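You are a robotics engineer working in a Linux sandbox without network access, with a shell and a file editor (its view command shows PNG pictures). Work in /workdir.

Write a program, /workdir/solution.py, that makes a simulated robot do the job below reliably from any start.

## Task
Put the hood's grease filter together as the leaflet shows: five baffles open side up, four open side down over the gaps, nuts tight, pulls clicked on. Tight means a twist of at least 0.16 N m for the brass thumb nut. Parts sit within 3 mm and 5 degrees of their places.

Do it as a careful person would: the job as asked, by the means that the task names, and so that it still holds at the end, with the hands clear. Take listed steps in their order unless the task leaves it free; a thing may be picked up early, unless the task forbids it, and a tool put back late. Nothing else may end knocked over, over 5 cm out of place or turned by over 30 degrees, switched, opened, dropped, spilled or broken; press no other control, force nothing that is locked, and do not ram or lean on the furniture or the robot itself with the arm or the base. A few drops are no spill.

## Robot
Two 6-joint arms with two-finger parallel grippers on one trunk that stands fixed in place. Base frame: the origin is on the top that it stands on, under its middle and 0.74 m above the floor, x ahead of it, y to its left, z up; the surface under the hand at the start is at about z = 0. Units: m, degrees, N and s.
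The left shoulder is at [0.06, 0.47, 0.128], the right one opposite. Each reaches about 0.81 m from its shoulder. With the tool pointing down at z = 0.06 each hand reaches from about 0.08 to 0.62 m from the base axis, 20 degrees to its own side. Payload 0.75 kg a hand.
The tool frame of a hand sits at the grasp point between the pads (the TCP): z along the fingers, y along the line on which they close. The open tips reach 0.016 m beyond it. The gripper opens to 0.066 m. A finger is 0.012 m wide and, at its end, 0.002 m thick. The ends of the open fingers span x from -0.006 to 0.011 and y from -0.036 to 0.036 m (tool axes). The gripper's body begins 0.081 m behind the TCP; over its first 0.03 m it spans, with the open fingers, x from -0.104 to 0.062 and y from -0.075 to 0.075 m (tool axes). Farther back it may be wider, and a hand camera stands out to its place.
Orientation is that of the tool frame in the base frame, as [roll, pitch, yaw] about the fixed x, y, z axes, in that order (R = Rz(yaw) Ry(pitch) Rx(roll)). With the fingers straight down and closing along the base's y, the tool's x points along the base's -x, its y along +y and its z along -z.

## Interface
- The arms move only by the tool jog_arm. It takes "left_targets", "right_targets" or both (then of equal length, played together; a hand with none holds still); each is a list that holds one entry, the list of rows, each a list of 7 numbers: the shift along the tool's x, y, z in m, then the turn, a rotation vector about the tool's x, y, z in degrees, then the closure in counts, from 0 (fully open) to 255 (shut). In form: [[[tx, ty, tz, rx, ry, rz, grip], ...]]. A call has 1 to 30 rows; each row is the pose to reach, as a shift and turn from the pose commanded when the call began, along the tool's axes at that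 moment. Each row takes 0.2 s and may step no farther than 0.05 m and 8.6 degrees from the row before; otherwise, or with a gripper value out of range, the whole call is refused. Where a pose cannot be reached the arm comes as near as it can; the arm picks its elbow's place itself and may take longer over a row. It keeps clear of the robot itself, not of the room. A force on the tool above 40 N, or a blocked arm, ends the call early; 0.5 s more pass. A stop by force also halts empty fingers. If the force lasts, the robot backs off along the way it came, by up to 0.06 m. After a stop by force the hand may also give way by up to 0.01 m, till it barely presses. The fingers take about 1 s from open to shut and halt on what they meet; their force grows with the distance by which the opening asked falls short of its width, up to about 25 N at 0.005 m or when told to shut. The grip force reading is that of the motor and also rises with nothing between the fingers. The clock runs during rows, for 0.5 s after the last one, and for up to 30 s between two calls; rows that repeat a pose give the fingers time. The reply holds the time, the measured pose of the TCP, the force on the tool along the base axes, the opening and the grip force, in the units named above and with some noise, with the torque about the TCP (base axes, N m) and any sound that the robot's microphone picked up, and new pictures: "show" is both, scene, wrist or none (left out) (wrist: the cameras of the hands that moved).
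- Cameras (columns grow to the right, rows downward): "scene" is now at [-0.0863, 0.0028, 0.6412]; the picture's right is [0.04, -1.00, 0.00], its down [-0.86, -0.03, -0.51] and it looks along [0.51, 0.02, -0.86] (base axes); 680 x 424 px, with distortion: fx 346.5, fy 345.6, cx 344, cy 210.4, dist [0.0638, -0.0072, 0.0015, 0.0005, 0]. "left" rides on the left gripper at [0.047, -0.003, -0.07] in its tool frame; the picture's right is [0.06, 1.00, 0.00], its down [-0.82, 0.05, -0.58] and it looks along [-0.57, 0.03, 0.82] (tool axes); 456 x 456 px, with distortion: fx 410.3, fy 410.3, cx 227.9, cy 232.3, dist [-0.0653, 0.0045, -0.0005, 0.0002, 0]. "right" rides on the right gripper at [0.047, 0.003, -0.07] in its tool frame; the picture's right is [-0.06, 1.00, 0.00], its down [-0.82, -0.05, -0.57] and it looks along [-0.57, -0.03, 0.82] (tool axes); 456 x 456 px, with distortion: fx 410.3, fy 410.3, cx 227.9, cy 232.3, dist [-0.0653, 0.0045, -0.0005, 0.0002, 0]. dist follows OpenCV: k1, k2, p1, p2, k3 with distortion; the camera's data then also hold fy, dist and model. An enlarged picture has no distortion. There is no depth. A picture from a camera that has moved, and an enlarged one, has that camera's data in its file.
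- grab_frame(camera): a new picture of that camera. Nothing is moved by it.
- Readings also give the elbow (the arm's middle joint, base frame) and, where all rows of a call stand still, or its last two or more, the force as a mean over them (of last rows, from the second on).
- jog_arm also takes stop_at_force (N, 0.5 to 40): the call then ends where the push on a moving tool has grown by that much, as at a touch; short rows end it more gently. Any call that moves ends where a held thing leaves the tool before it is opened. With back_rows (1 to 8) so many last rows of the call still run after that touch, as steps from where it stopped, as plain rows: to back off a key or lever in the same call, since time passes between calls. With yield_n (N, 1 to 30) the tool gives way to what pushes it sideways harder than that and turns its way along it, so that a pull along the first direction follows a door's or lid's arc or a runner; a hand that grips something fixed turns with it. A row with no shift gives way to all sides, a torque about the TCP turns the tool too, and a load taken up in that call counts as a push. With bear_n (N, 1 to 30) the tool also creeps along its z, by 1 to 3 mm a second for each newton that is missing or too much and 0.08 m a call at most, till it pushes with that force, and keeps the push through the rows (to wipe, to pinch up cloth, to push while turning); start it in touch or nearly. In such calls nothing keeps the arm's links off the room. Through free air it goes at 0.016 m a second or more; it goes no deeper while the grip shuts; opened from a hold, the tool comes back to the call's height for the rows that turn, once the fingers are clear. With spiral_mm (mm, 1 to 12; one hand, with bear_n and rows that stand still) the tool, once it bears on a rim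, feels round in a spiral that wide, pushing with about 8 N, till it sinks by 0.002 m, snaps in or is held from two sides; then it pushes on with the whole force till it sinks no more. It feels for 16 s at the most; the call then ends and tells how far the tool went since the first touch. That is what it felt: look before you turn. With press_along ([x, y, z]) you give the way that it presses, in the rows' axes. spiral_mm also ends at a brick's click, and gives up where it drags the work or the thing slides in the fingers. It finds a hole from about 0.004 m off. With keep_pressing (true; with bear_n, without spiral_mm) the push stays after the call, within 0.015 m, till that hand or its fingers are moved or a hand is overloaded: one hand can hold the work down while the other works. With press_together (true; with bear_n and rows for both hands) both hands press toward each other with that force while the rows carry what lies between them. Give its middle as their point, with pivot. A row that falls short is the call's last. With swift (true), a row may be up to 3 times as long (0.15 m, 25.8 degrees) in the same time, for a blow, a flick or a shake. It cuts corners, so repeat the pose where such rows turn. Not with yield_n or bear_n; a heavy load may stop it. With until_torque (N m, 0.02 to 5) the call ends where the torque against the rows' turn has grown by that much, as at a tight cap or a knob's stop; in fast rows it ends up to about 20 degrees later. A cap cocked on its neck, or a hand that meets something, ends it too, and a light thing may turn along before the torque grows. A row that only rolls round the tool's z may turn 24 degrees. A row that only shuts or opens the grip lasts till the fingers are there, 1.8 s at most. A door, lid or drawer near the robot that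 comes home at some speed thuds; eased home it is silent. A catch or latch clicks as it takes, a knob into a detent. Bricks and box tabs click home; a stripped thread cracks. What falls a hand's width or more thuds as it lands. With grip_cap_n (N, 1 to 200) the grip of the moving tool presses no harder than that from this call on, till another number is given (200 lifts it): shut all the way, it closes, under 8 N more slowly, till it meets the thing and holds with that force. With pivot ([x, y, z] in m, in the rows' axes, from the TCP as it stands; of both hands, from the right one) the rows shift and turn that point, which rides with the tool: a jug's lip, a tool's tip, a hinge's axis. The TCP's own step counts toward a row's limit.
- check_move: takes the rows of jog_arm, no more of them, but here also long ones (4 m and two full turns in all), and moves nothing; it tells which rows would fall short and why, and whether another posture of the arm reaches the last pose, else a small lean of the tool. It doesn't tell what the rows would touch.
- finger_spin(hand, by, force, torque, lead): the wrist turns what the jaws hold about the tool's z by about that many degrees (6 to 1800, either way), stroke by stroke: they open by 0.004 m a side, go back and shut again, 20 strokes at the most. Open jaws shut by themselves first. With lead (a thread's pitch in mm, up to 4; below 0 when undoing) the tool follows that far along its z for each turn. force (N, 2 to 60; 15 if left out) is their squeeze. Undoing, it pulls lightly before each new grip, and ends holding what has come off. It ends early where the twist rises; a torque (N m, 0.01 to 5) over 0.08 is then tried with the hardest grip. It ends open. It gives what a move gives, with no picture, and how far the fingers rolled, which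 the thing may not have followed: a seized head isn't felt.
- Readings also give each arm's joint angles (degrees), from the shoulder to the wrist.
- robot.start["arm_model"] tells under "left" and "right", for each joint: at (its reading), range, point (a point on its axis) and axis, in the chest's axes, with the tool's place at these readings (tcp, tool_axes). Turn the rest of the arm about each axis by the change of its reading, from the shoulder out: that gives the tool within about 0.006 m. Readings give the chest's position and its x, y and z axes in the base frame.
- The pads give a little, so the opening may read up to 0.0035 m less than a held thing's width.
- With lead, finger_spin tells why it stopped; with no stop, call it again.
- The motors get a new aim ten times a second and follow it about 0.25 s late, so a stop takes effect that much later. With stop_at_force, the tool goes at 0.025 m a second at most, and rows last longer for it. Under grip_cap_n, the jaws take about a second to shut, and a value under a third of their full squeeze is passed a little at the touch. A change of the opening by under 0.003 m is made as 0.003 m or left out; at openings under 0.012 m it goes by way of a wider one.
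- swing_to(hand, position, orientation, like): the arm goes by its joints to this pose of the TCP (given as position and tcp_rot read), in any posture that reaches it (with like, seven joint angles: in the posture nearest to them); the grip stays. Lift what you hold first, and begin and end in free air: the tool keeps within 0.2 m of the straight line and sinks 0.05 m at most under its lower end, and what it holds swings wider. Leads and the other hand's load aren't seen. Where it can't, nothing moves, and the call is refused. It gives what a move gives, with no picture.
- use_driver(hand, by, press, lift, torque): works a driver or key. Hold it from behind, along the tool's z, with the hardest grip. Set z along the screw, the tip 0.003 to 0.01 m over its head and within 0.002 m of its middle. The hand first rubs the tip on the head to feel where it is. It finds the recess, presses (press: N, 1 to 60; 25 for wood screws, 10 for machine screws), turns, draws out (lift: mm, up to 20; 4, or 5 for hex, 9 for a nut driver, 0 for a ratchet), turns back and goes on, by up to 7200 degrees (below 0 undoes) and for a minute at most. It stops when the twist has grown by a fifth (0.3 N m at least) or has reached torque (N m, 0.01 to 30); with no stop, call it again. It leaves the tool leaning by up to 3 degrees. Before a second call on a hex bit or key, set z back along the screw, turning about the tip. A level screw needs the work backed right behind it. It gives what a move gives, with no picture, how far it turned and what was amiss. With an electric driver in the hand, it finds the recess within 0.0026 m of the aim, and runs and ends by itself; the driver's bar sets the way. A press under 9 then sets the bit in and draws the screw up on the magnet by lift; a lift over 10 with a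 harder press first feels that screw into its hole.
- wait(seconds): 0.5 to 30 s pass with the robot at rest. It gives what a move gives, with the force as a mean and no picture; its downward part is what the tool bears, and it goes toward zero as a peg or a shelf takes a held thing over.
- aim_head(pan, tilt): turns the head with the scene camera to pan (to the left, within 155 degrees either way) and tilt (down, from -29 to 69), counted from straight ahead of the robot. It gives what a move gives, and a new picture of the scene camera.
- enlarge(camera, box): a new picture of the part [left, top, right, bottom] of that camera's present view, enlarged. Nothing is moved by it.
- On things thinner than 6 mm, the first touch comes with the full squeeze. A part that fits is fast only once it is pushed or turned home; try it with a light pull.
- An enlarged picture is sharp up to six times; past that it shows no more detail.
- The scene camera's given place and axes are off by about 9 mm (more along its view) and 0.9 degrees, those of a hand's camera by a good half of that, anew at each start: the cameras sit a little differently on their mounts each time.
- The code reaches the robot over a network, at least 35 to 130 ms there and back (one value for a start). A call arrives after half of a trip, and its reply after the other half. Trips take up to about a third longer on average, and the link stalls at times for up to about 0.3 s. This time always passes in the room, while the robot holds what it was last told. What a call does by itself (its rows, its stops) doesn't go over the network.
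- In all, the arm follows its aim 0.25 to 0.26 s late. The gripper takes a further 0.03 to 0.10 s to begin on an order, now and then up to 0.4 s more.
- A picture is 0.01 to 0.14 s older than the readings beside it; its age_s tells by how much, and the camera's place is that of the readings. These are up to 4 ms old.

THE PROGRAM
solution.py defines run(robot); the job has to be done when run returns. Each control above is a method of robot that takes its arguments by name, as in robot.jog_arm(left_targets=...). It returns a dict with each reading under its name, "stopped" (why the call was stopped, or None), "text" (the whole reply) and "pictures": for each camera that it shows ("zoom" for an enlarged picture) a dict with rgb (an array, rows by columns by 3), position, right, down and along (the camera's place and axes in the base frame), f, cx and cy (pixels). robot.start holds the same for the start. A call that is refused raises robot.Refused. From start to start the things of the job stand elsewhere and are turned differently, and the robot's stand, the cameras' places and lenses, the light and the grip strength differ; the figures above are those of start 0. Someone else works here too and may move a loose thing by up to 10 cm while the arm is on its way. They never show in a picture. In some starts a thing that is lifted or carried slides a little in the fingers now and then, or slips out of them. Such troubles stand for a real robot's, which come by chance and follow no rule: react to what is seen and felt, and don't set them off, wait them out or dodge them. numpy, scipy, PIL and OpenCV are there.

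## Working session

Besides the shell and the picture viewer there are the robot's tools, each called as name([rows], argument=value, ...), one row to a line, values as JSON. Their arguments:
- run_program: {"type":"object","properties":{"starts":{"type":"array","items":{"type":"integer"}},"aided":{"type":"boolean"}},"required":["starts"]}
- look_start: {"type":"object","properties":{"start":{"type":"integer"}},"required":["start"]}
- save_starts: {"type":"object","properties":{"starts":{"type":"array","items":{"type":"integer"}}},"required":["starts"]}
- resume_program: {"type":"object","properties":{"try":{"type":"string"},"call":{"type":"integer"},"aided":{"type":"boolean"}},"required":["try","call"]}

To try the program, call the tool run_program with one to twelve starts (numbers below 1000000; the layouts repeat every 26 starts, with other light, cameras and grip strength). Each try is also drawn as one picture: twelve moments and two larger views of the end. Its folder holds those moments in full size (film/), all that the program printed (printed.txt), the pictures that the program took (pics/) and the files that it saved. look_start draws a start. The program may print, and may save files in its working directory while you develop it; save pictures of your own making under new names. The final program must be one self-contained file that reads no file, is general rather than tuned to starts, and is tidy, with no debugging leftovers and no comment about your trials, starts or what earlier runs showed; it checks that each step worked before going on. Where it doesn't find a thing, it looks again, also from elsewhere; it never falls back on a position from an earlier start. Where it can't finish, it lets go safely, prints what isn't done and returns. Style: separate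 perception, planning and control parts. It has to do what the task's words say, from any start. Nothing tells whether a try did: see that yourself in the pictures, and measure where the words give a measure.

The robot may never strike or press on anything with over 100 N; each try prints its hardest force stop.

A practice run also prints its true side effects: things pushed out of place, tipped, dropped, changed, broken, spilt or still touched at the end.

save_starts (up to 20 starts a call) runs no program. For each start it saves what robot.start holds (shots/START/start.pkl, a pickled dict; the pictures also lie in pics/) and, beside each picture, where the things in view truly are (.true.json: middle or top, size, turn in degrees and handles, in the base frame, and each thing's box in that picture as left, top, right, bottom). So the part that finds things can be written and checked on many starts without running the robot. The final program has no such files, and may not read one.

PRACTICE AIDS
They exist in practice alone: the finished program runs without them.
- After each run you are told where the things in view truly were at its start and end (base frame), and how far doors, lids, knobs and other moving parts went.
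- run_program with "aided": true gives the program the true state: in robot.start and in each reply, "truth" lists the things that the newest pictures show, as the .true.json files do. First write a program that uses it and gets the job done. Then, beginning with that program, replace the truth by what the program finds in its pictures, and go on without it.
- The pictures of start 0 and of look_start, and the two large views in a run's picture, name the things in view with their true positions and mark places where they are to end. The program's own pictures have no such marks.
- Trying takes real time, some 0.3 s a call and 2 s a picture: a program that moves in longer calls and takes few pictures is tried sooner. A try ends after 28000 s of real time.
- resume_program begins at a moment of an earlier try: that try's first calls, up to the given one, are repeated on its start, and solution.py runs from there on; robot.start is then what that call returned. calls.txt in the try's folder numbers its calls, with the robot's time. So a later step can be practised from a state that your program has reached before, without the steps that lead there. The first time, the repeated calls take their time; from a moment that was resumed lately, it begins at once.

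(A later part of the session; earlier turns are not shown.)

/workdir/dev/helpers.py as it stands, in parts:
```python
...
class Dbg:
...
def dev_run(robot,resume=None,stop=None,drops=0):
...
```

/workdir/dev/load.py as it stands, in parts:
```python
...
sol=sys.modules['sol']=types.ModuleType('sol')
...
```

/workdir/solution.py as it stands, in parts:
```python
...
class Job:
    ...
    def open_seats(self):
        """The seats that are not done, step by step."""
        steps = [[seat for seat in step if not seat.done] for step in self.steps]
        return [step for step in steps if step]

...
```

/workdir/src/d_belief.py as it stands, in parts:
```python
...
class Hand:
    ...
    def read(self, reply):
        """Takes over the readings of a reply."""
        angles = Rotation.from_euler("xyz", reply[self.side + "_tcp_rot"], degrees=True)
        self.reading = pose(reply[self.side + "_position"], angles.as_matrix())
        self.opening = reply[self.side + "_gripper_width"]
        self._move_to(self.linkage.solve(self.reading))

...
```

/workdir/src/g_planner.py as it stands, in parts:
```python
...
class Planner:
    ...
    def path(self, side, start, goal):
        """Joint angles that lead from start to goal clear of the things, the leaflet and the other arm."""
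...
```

View /workdir/runs/040_start231/film.png

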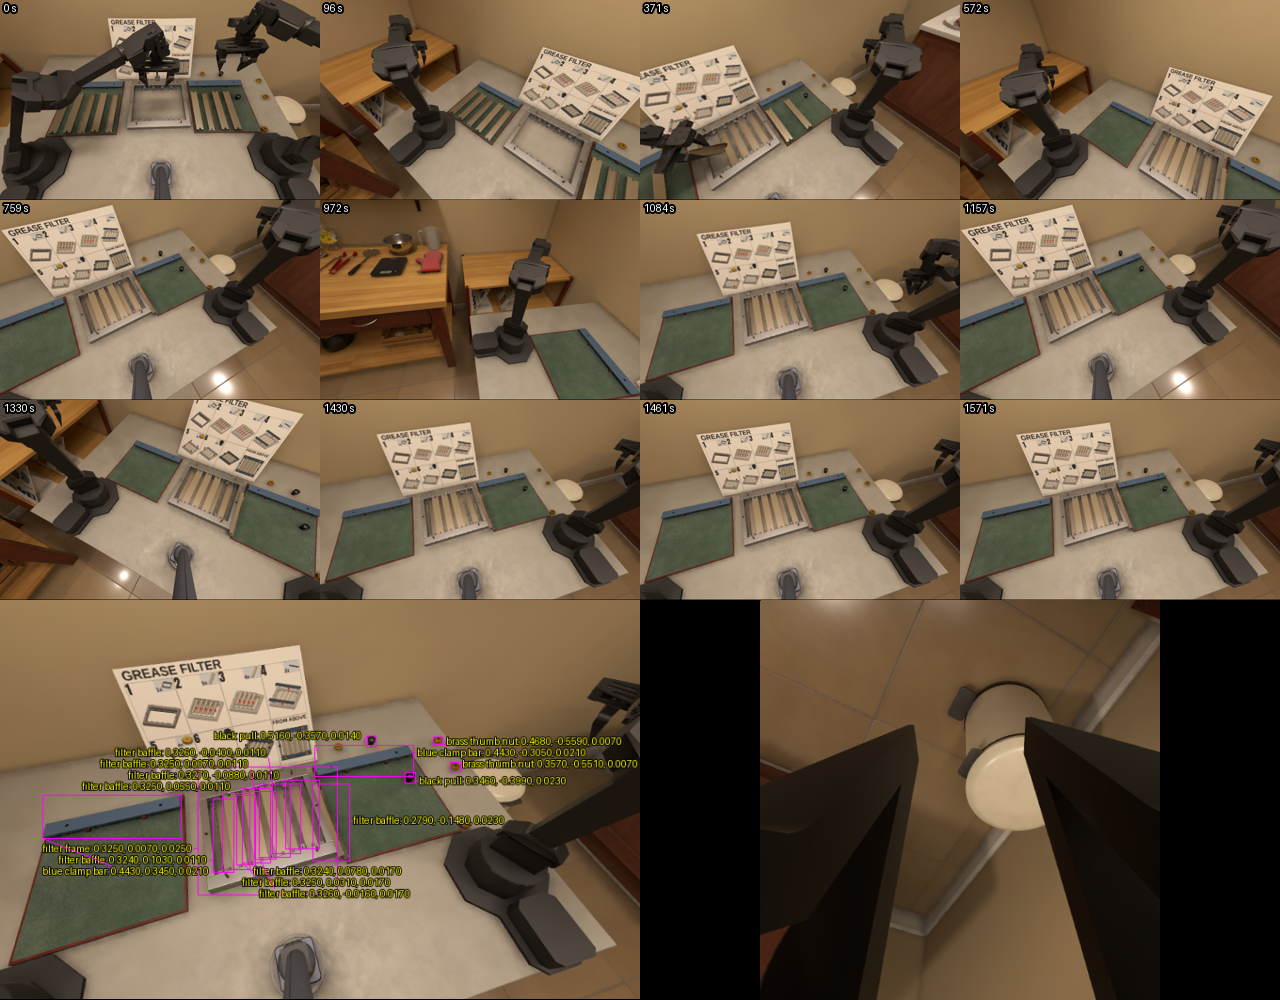

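```bash
cd /workdir; grep -E "SETBACK|PICK|CK real|STOPPED" runs/040_start231/log.txt | sed -n '/\[309/,/\[408/p' | cut -c1-170; cat dev/devform.py; cat dev/load.py; sed -n '/^class Thing/,/^class Relief/p' src/e_eyes.py; python3 - <<'E'
import sys; sys.path.insert(0,'/workdir/dev')
import os; os.chdir('/workdir/dev')
exec(open('load.py').read())
E
```

```text
[309 477s] CK real 1023 cpu 111 open [2, 2, 4, 2]
[322 490s] CK real 1051 cpu 114 open [1, 2, 4, 2]
[322 490s] PICK upper baffle play 14 [  0. -72.] right (281 -177 16.0 yaw -179.7 tilt 180.0) grip [ -4.   0. -13.   0. 180.   0.] 0.6s
[331 509s] STOPPED jog_arm stopped in row 6 (right hand): the held thing left the tool; the commanded pose is now the measured one
[331 509s] SETBACK the right arm stopped: stopped in row 6 (right hand): the held thing left the tool; the commanded pose is now the measured one
[333 512s] CK real 1074 cpu 115 open [1, 2, 4, 2]
[360 519s] CK real 1166 cpu 144 open [1, 2, 4, 2]
[400 650s] PICK upper baffle play 14 [  0. -72.] left (229 690 15.5 yaw 1.0 tilt 22.6) grip [34. -0. 13.  0. -0.  0.] 0.6s
[402 680s] SETBACK the baffle isn't where it was
[403 683s] CK real 1446 cpu 251 open [1, 2, 4, 2]
[408 688s] CK real 1458 cpu 253 open [1, 2, 4, 2]
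exec(open('/workdir/dev/load.py').read())
def run(robot): dev_run(robot,stop=lambda job:Dbg.n>=12)
"""exec this to get the src modules plus debugging helpers (they live in module 'sol', so that states can be pickled)"""
import glob,os,sys,types
sys.path.insert(0,'/workdir/dev')
sol=sys.modules['sol']=types.ModuleType('sol')
for _f in sorted(glob.glob('/workdir/src/[a-z]_*.py'))+['/workdir/dev/helpers.py']: exec(compile(open(_f).read(),_f,'exec'),sol.__dict__)
globals().update({k:v for k,v in sol.__dict__.items() if not k.startswith('__') and k!='run'})
class Thing(Body):
    """The frame, a part, a mat or the leaflet. Its parent is the hand that holds it or the frame that it sits in.

    It is `pinned` once its ends have been seen, and `examined` once it has been seen from two sides.
    `sureness` is the merit by which its way up beat the other one.
    """

    def __init__(self, belief, kind):
        super().__init__(belief, None, np.eye(4), spread(0, 0))
        self.kind, self.sureness, self.setbacks = kind, 0.0, 0
        self.found = self.pinned = self.examined = False

    @property
    def shape(self):
        return self.kind.shape

    def set_loose(self, place, deviations):
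        """Starts afresh from a pose in the room; the doubt is along its heading, across it and upward."""
        self.put(None, place, spread(0, 0))
        self.belief.loosen(self.block, deviations, place[:3, :3].T @ rot(Z * heading(place)))

    def misfit(self, target):
        """How far its ends are from those at a target pose: the most sideways, and the highest."""
        misses = carry(self.pose(), self.kind.ends) - carry(target, self.kind.ends)
        return float(np.hypot(misses[:, 0], misses[:, 1]).max()), float(misses[:, 2].max())


class Relief:
```

```bash
cd /workdir; cat > /tmp/res.py <<'E'
exec(open('/workdir/dev/load.py').read())
_restore=sol.restore
def patched(run,call):
    job=_restore(run,call)
    for t in job.bench.things:
        if not hasattr(t,'examined'): t.examined=False
    for h in job.bench.hands.values():
        if not hasattr(h,'blocked'): h.blocked=[]
    return job
sol.restore=patched
def run(robot): dev_run(robot,resume=('040_start231',333),stop=lambda job:Dbg.n>=5 or len(job.open_seats())<4)
E
cp /tmp/res.py solution.py; export OMP_NUM_THREADS=1 OPENBLAS_NUM_THREADS=1; cd dev; python3 - <<'E'
exec(open('/tmp/res.py').read())
import pickle
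job=patched('040_start231',333)
print(vars(job).keys()); print(vars(job.finder).keys(), vars(job.eyes).keys(), vars(job.bench).keys())
print(vars(job.bench.things[5]).keys(), vars(job.bench.hands['left']).keys())
E
grep -n "def __init__" -A7 ../src/e_eyes.py | grep "self\.[a-z_, ]*=" 
```

```text
dict_keys(['bench', 'eyes', 'finder', 'planner', 'skills', 'fastening', 'steps', 'prepared', 'drawn', 'thing', 'seat', 'troubled', 'searched_for', 'setbacks_in_hand'])
dict_keys(['eyes', 'bench', 'refuted', 'lost']) dict_keys(['link', 'bench', 'belief', 'hands', 'wide', 'head']) dict_keys(['belief', 'hands', 'things', 'frame', 'leaflet', 'fixtures'])
dict_keys(['belief', 'parent', 'nominal', 'block', 'kind', 'found', 'pinned', 'sureness', 'setbacks', 'examined']) dict_keys(['belief', 'side', 'linkage', 'base', 'zeros', 'slack', 'camera', 'unknowns', 'mounts', 'joints', 'reading', 'opening', 'blocked'])
14-        self.kind, self.sureness, self.setbacks = kind, 0.0, 0
15-        self.found = self.pinned = self.examined = False
39-        self.tight = np.zeros(self.SIZE, np.float32)
44-        self.roomy = cv2.dilate(self.tight, np.ones((5, 5)))
74-        self.belief = Belief()
75-        self.hands = {side: Hand(self.belief, side, start) for side in SIDES}
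76-        self.things = [Thing(self.belief, kind) for kind in KINDS for _ in range(kind.count)]
77-        self.frame, self.leaflet = self.things[:2]
78-        self.fixtures = [(HEAD_POLE, np.eye(4))]
107-        self.link, self.bench, self.belief, self.hands = link, bench, bench.belief, bench.hands
108-        self.wide = View(link.reply["pictures"]["scene"])
109-        self.head = Body(self.belief, None, self.wide.reported, spread((4.5, 4.5, 8), 0.6))
```

resume_program(try="040_start231", call=333, aided=true)

```text
start 231: the program ran to its end; ended at 3167 s after 570 calls; force stops 0; side effects: none; picture: runs/044_start231/film.png
truly, at the start (base frame, m): filter frame middle [0.325, 0.007, 0.025], turned -89.0 degrees; filter baffle middle [0.28, 0.461, 0.016], turned 90.0 degrees; filter baffle middle [0.28, 0.403, 0.016], turned 90.0 degrees; filter baffle middle [0.28, 0.345, 0.016], turned -90.0 degrees; filter baffle middle [0.28, 0.287, 0.016], turned 90.0 degrees; filter baffle middle [0.28, 0.229, 0.016], turned -90.0 degrees; filter baffle middle [0.28, -0.179, 0.016], turned 90.0 degrees; filter baffle middle [0.28, -0.235, 0.016], turned -90.0 degrees; filter baffle middle [0.28, -0.291, 0.016], turned 90.0 degrees; filter baffle middle [0.28, -0.347, 0.016], turned 90.0 degrees; blue clamp bar middle [0.443, 0.345, 0.021], turned -90.0 degrees; blue clamp bar middle [0.443, -0.305, 0.021], turned -90.0 degrees; black pull middle [0.346, -0.399, 0.023], turned 90.0 degrees; black pull middle [0.516, -0.357, 0.014], turned -55.0 degrees; brass thumb nut middle [0.357, -0.551, 0.007], turned -165.0 degrees; brass thumb nut middle [0.468, -0.559, 0.007], turned -97.0 degrees
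truly, at the end (base frame, m): filter frame middle [0.325, 0.007, 0.025], turned -89.0 degrees; filter baffle middle [0.327, -0.088, 0.011], turned -89.0 degrees; filter baffle middle [0.324, 0.078, 0.017], turned 91.0 degrees; filter baffle middle [0.325, 0.055, 0.011], turned -89.0 degrees; filter baffle middle [0.325, 0.031, 0.017], turned 91.0 degrees; filter baffle middle [0.325, 0.007, 0.011], turned -89.0 degrees; filter baffle middle [0.279, -0.148, 0.023], turned -90.0 degrees; filter baffle middle [0.326, -0.04, 0.011], turned -89.0 degrees; filter baffle middle [0.326, -0.016, 0.017], turned 91.0 degrees; filter baffle middle [0.324, 0.103, 0.011], turned 91.0 degrees; blue clamp bar middle [0.443, 0.345, 0.021], turned -90.0 degrees; blue clamp bar middle [0.443, -0.305, 0.021], turned -90.0 degrees; black pull middle [0.346, -0.399, 0.023], turned 90.0 degrees; black pull middle [0.516, -0.357, 0.014], turned -55.0 degrees; brass thumb nut middle [0.357, -0.551, 0.007], turned -165.0 degrees; brass thumb nut middle [0.468, -0.559, 0.007], turned -97.0 degrees
Trying again: the baffle isn't where it was.
Trying again: no baffle is to be seen that can be taken and brought to its seat.
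Trying again: no baffle is to be seen that can be taken and brought to its seat.
Trying again: no baffle is to be seen that can be taken and brought to its seat.
Trying again: no baffle is to be seen that can be taken and brought to its seat.
```

```bash
cd /workdir; cp sol_043.py solution.py; grep -E "SETBACK|PICK|CK real|END|HALT|CRASH" runs/044_start231/log.txt | cut -c1-170; ls -la --time-style=full-iso runs/044_start231 | head -12; ps aux --sort=-%cpu | head -4 | cut -c1-150
```

```text
[333 0s] CK real 1006 cpu 1 open [1, 2, 4, 2]
[365 605s] CK real 1345 cpu 136 open [1, 2, 4, 2]
[365 605s] PICK upper baffle play 8 [  0. -72.] left (281 -146 21.6 yaw 0.4 tilt 31.2) grip [ 11.   -2.2  28.9   0.  -11.  179.7] 0.5s
[370 625s] SETBACK the baffle isn't where it was
[371 628s] CK real 1395 cpu 138 open [1, 2, 4, 2]
[402 718s] CK real 1758 cpu 336 open [1, 2, 4, 2]
[483 1191s] SETBACK no baffle is to be seen that can be taken and brought to its seat
[484 1198s] CK real 2845 cpu 749 open [1, 2, 4, 2]
[519 1320s] CK real 3175 cpu 894 open [1, 2, 4, 2]
[550 1403s] CK real 3431 cpu 1022 open [1, 2, 4, 2]
[631 1884s] SETBACK no baffle is to be seen that can be taken and brought to its seat
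[632 1893s] CK real 4614 cpu 1482 open [1, 2, 4, 2]
[664 1988s] CK real 4940 cpu 1663 open [1, 2, 4, 2]
[784 2564s] SETBACK no baffle is to be seen that can be taken and brought to its seat
[784 2564s] CK real 6411 cpu 2239 open [1, 2, 4, 2]
[785 2564s] CK real 6415 cpu 2239 open [1, 2, 4, 2]
[903 3123s] SETBACK no baffle is to be seen that can be taken and brought to its seat
[903 3123s] CK real 7978 cpu 2794 open [1, 2, 4, 2]
[903 3123s] HALT
total 2168
drwxr-xr-x   6 agent agent    4096 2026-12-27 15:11:11.861018607 +0000 .
drwxr-xr-x 151 agent agent    4096 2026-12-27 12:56:06.560722365 +0000 ..
-rw-r--r--   1 agent agent   18886 1970-01-01 00:00:00.000000000 +0000 calls.txt
drwxr-xr-x   2 agent agent    4096 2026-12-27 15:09:05.733486295 +0000 ck
drwxr-xr-x   2 agent agent    4096 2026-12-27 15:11:11.769018604 +0000 film
-rw-r--r--   1 agent agent 1394979 1970-01-01 00:00:00.000000000 +0000 film.png
drwxr-xr-x   2 agent agent   12288 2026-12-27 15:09:05.733013997 +0000 fits
-rw-r--r--   1 agent agent  412253 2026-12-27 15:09:05.741013997 +0000 log.txt
drwxr-xr-x   2 agent agent   36864 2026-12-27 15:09:04.400244365 +0000 pics
-rw-r--r--   1 agent agent     369 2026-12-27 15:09:05.733486295 +0000 printed.txt
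-rw-r--r--   1 agent agent     434 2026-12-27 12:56:06.566416461 +0000 solution.py
USER       PID %CPU %MEM    VSZ   RSS TTY      STAT START   TIME COMMAND
root         1  0.5  0.4  69128 16564 ?        S<Ll Dec26   7:19 /process_api --firecracker-init --addr 0.0.0.0:2024 --max-ws-buffer-size 32768 --bloc
root     21506  0.5  0.0      0     0 ?        I    07:14   2:29 [kdamond.0]
```

```bash
cd /workdir; md5sum solution.py runs/043_start273/solution.py runs/043_start284/solution.py; python3 -m py_compile solution.py && echo compiles; grep -n -i -E "open\(|pickle|truth|/workdir|\btrial|start [0-9]|todo|debug" solution.py; grep -c "left the tool" runs/043_start*/printed.txt | grep -v ":0"; python3 - <<'E'
import cv2,glob,numpy as np
ims=[]
for s in range(273,285):
    im=cv2.imread(sorted(glob.glob(f'runs/043_start{s}/film/*.png'))[-1])
    hsv=cv2.cvtColor(im,cv2.COLOR_BGR2HSV)
    m=(hsv[...,0]>95)&(hsv[...,0]<120)&(hsv[...,1]>45); m[:150]=0
    ys,xs=np.nonzero(m); cx,cy=int(np.median(xs)),int((np.percentile(ys,3)+np.percentile(ys,97))/2)
    c=cv2.getRectSubPix(im,(190,160),(cx,cy))
    c=cv2.resize(c,(475,400),interpolation=cv2.INTER_CUBIC)
    ims.append(cv2.putText(c,str(s),(6,24),0,.8,(0,255,255),2))
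cv2.imwrite('a.png',np.vstack([np.hstack(ims[i:i+4]) for i in (0,4,8)]))
E
```

```text
6ffdbf6c026ffc4302571d948f51ba8b  solution.py
6ffdbf6c026ffc4302571d948f51ba8b  runs/043_start273/solution.py
6ffdbf6c026ffc4302571d948f51ba8b  runs/043_start284/solution.py
compiles
runs/043_start274/printed.txt:1
runs/043_start275/printed.txt:1
runs/043_start282/printed.txt:3
```

View /workdir/a.png

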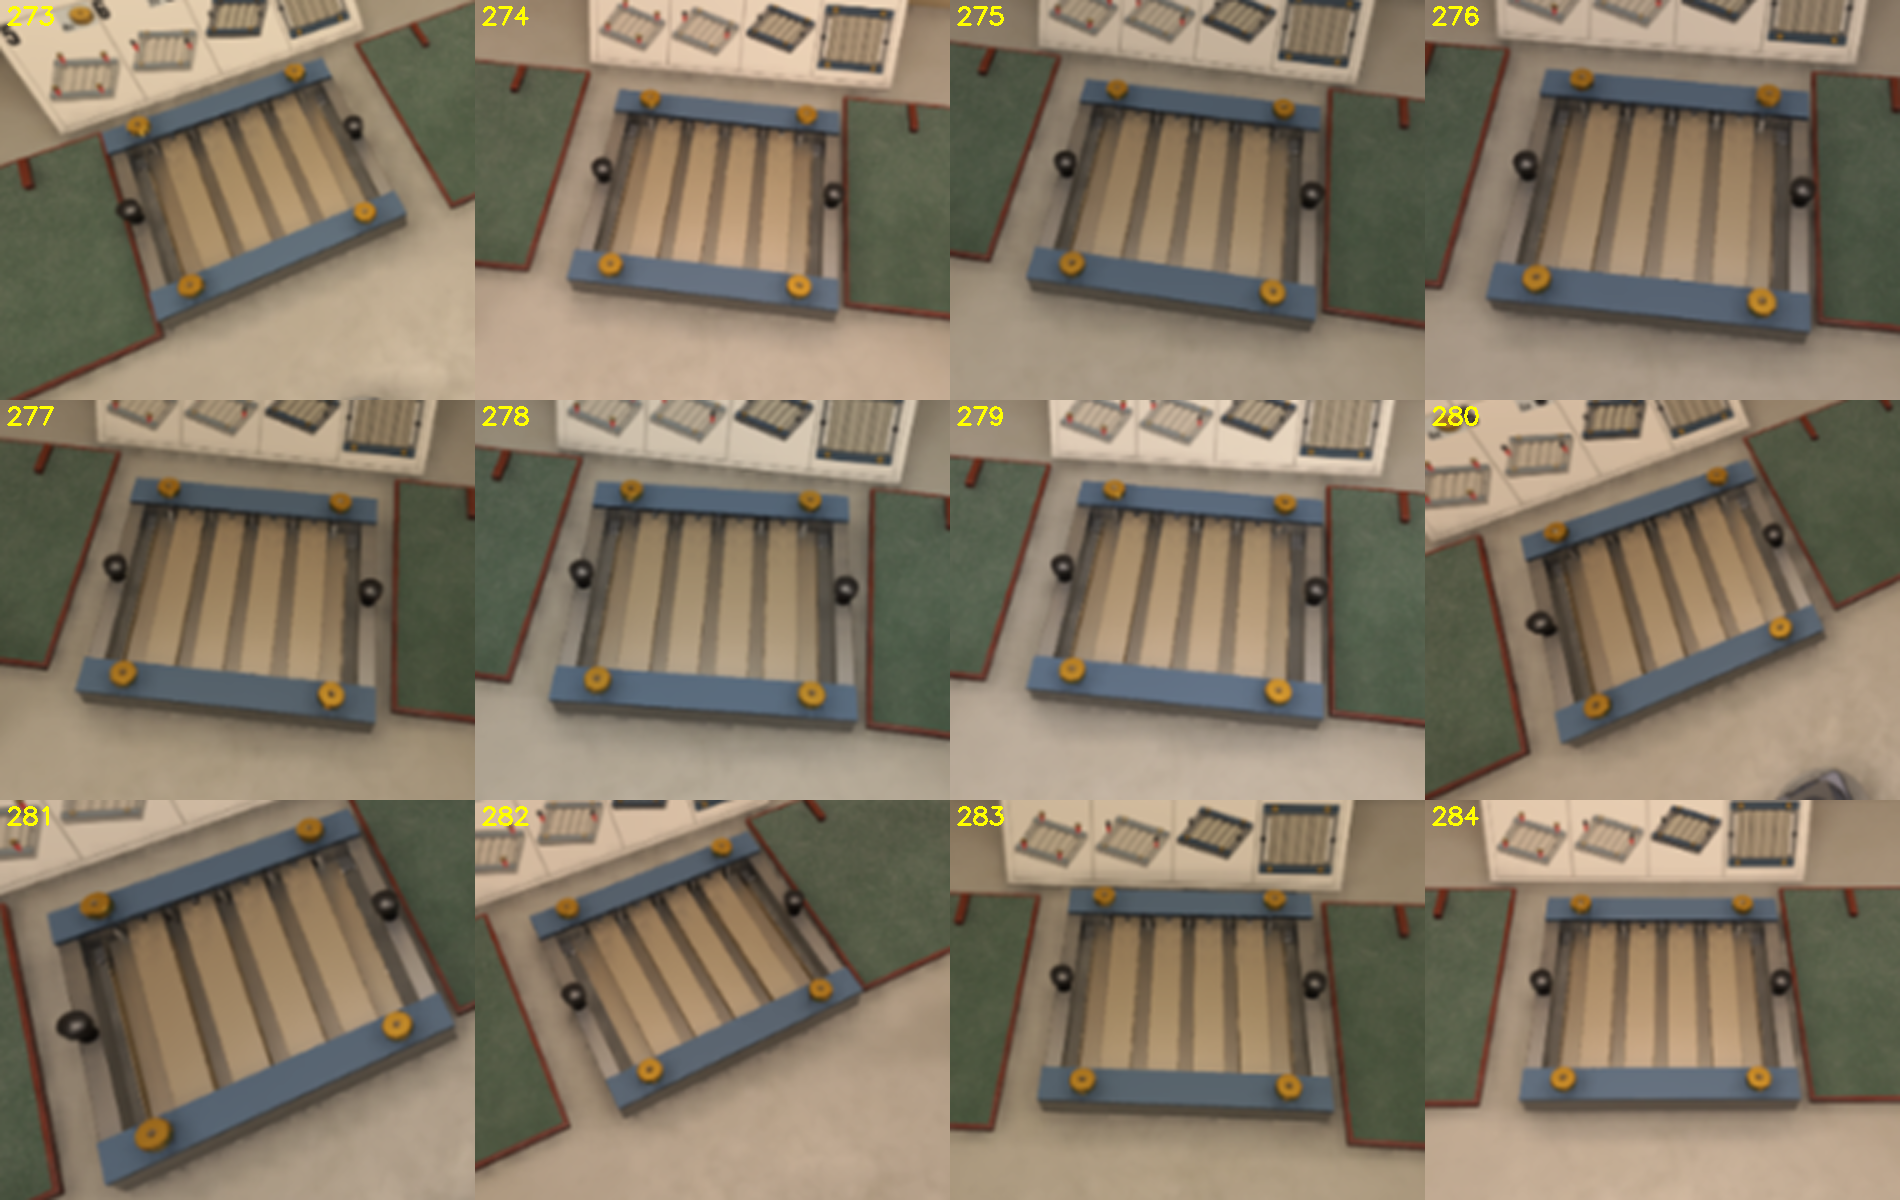

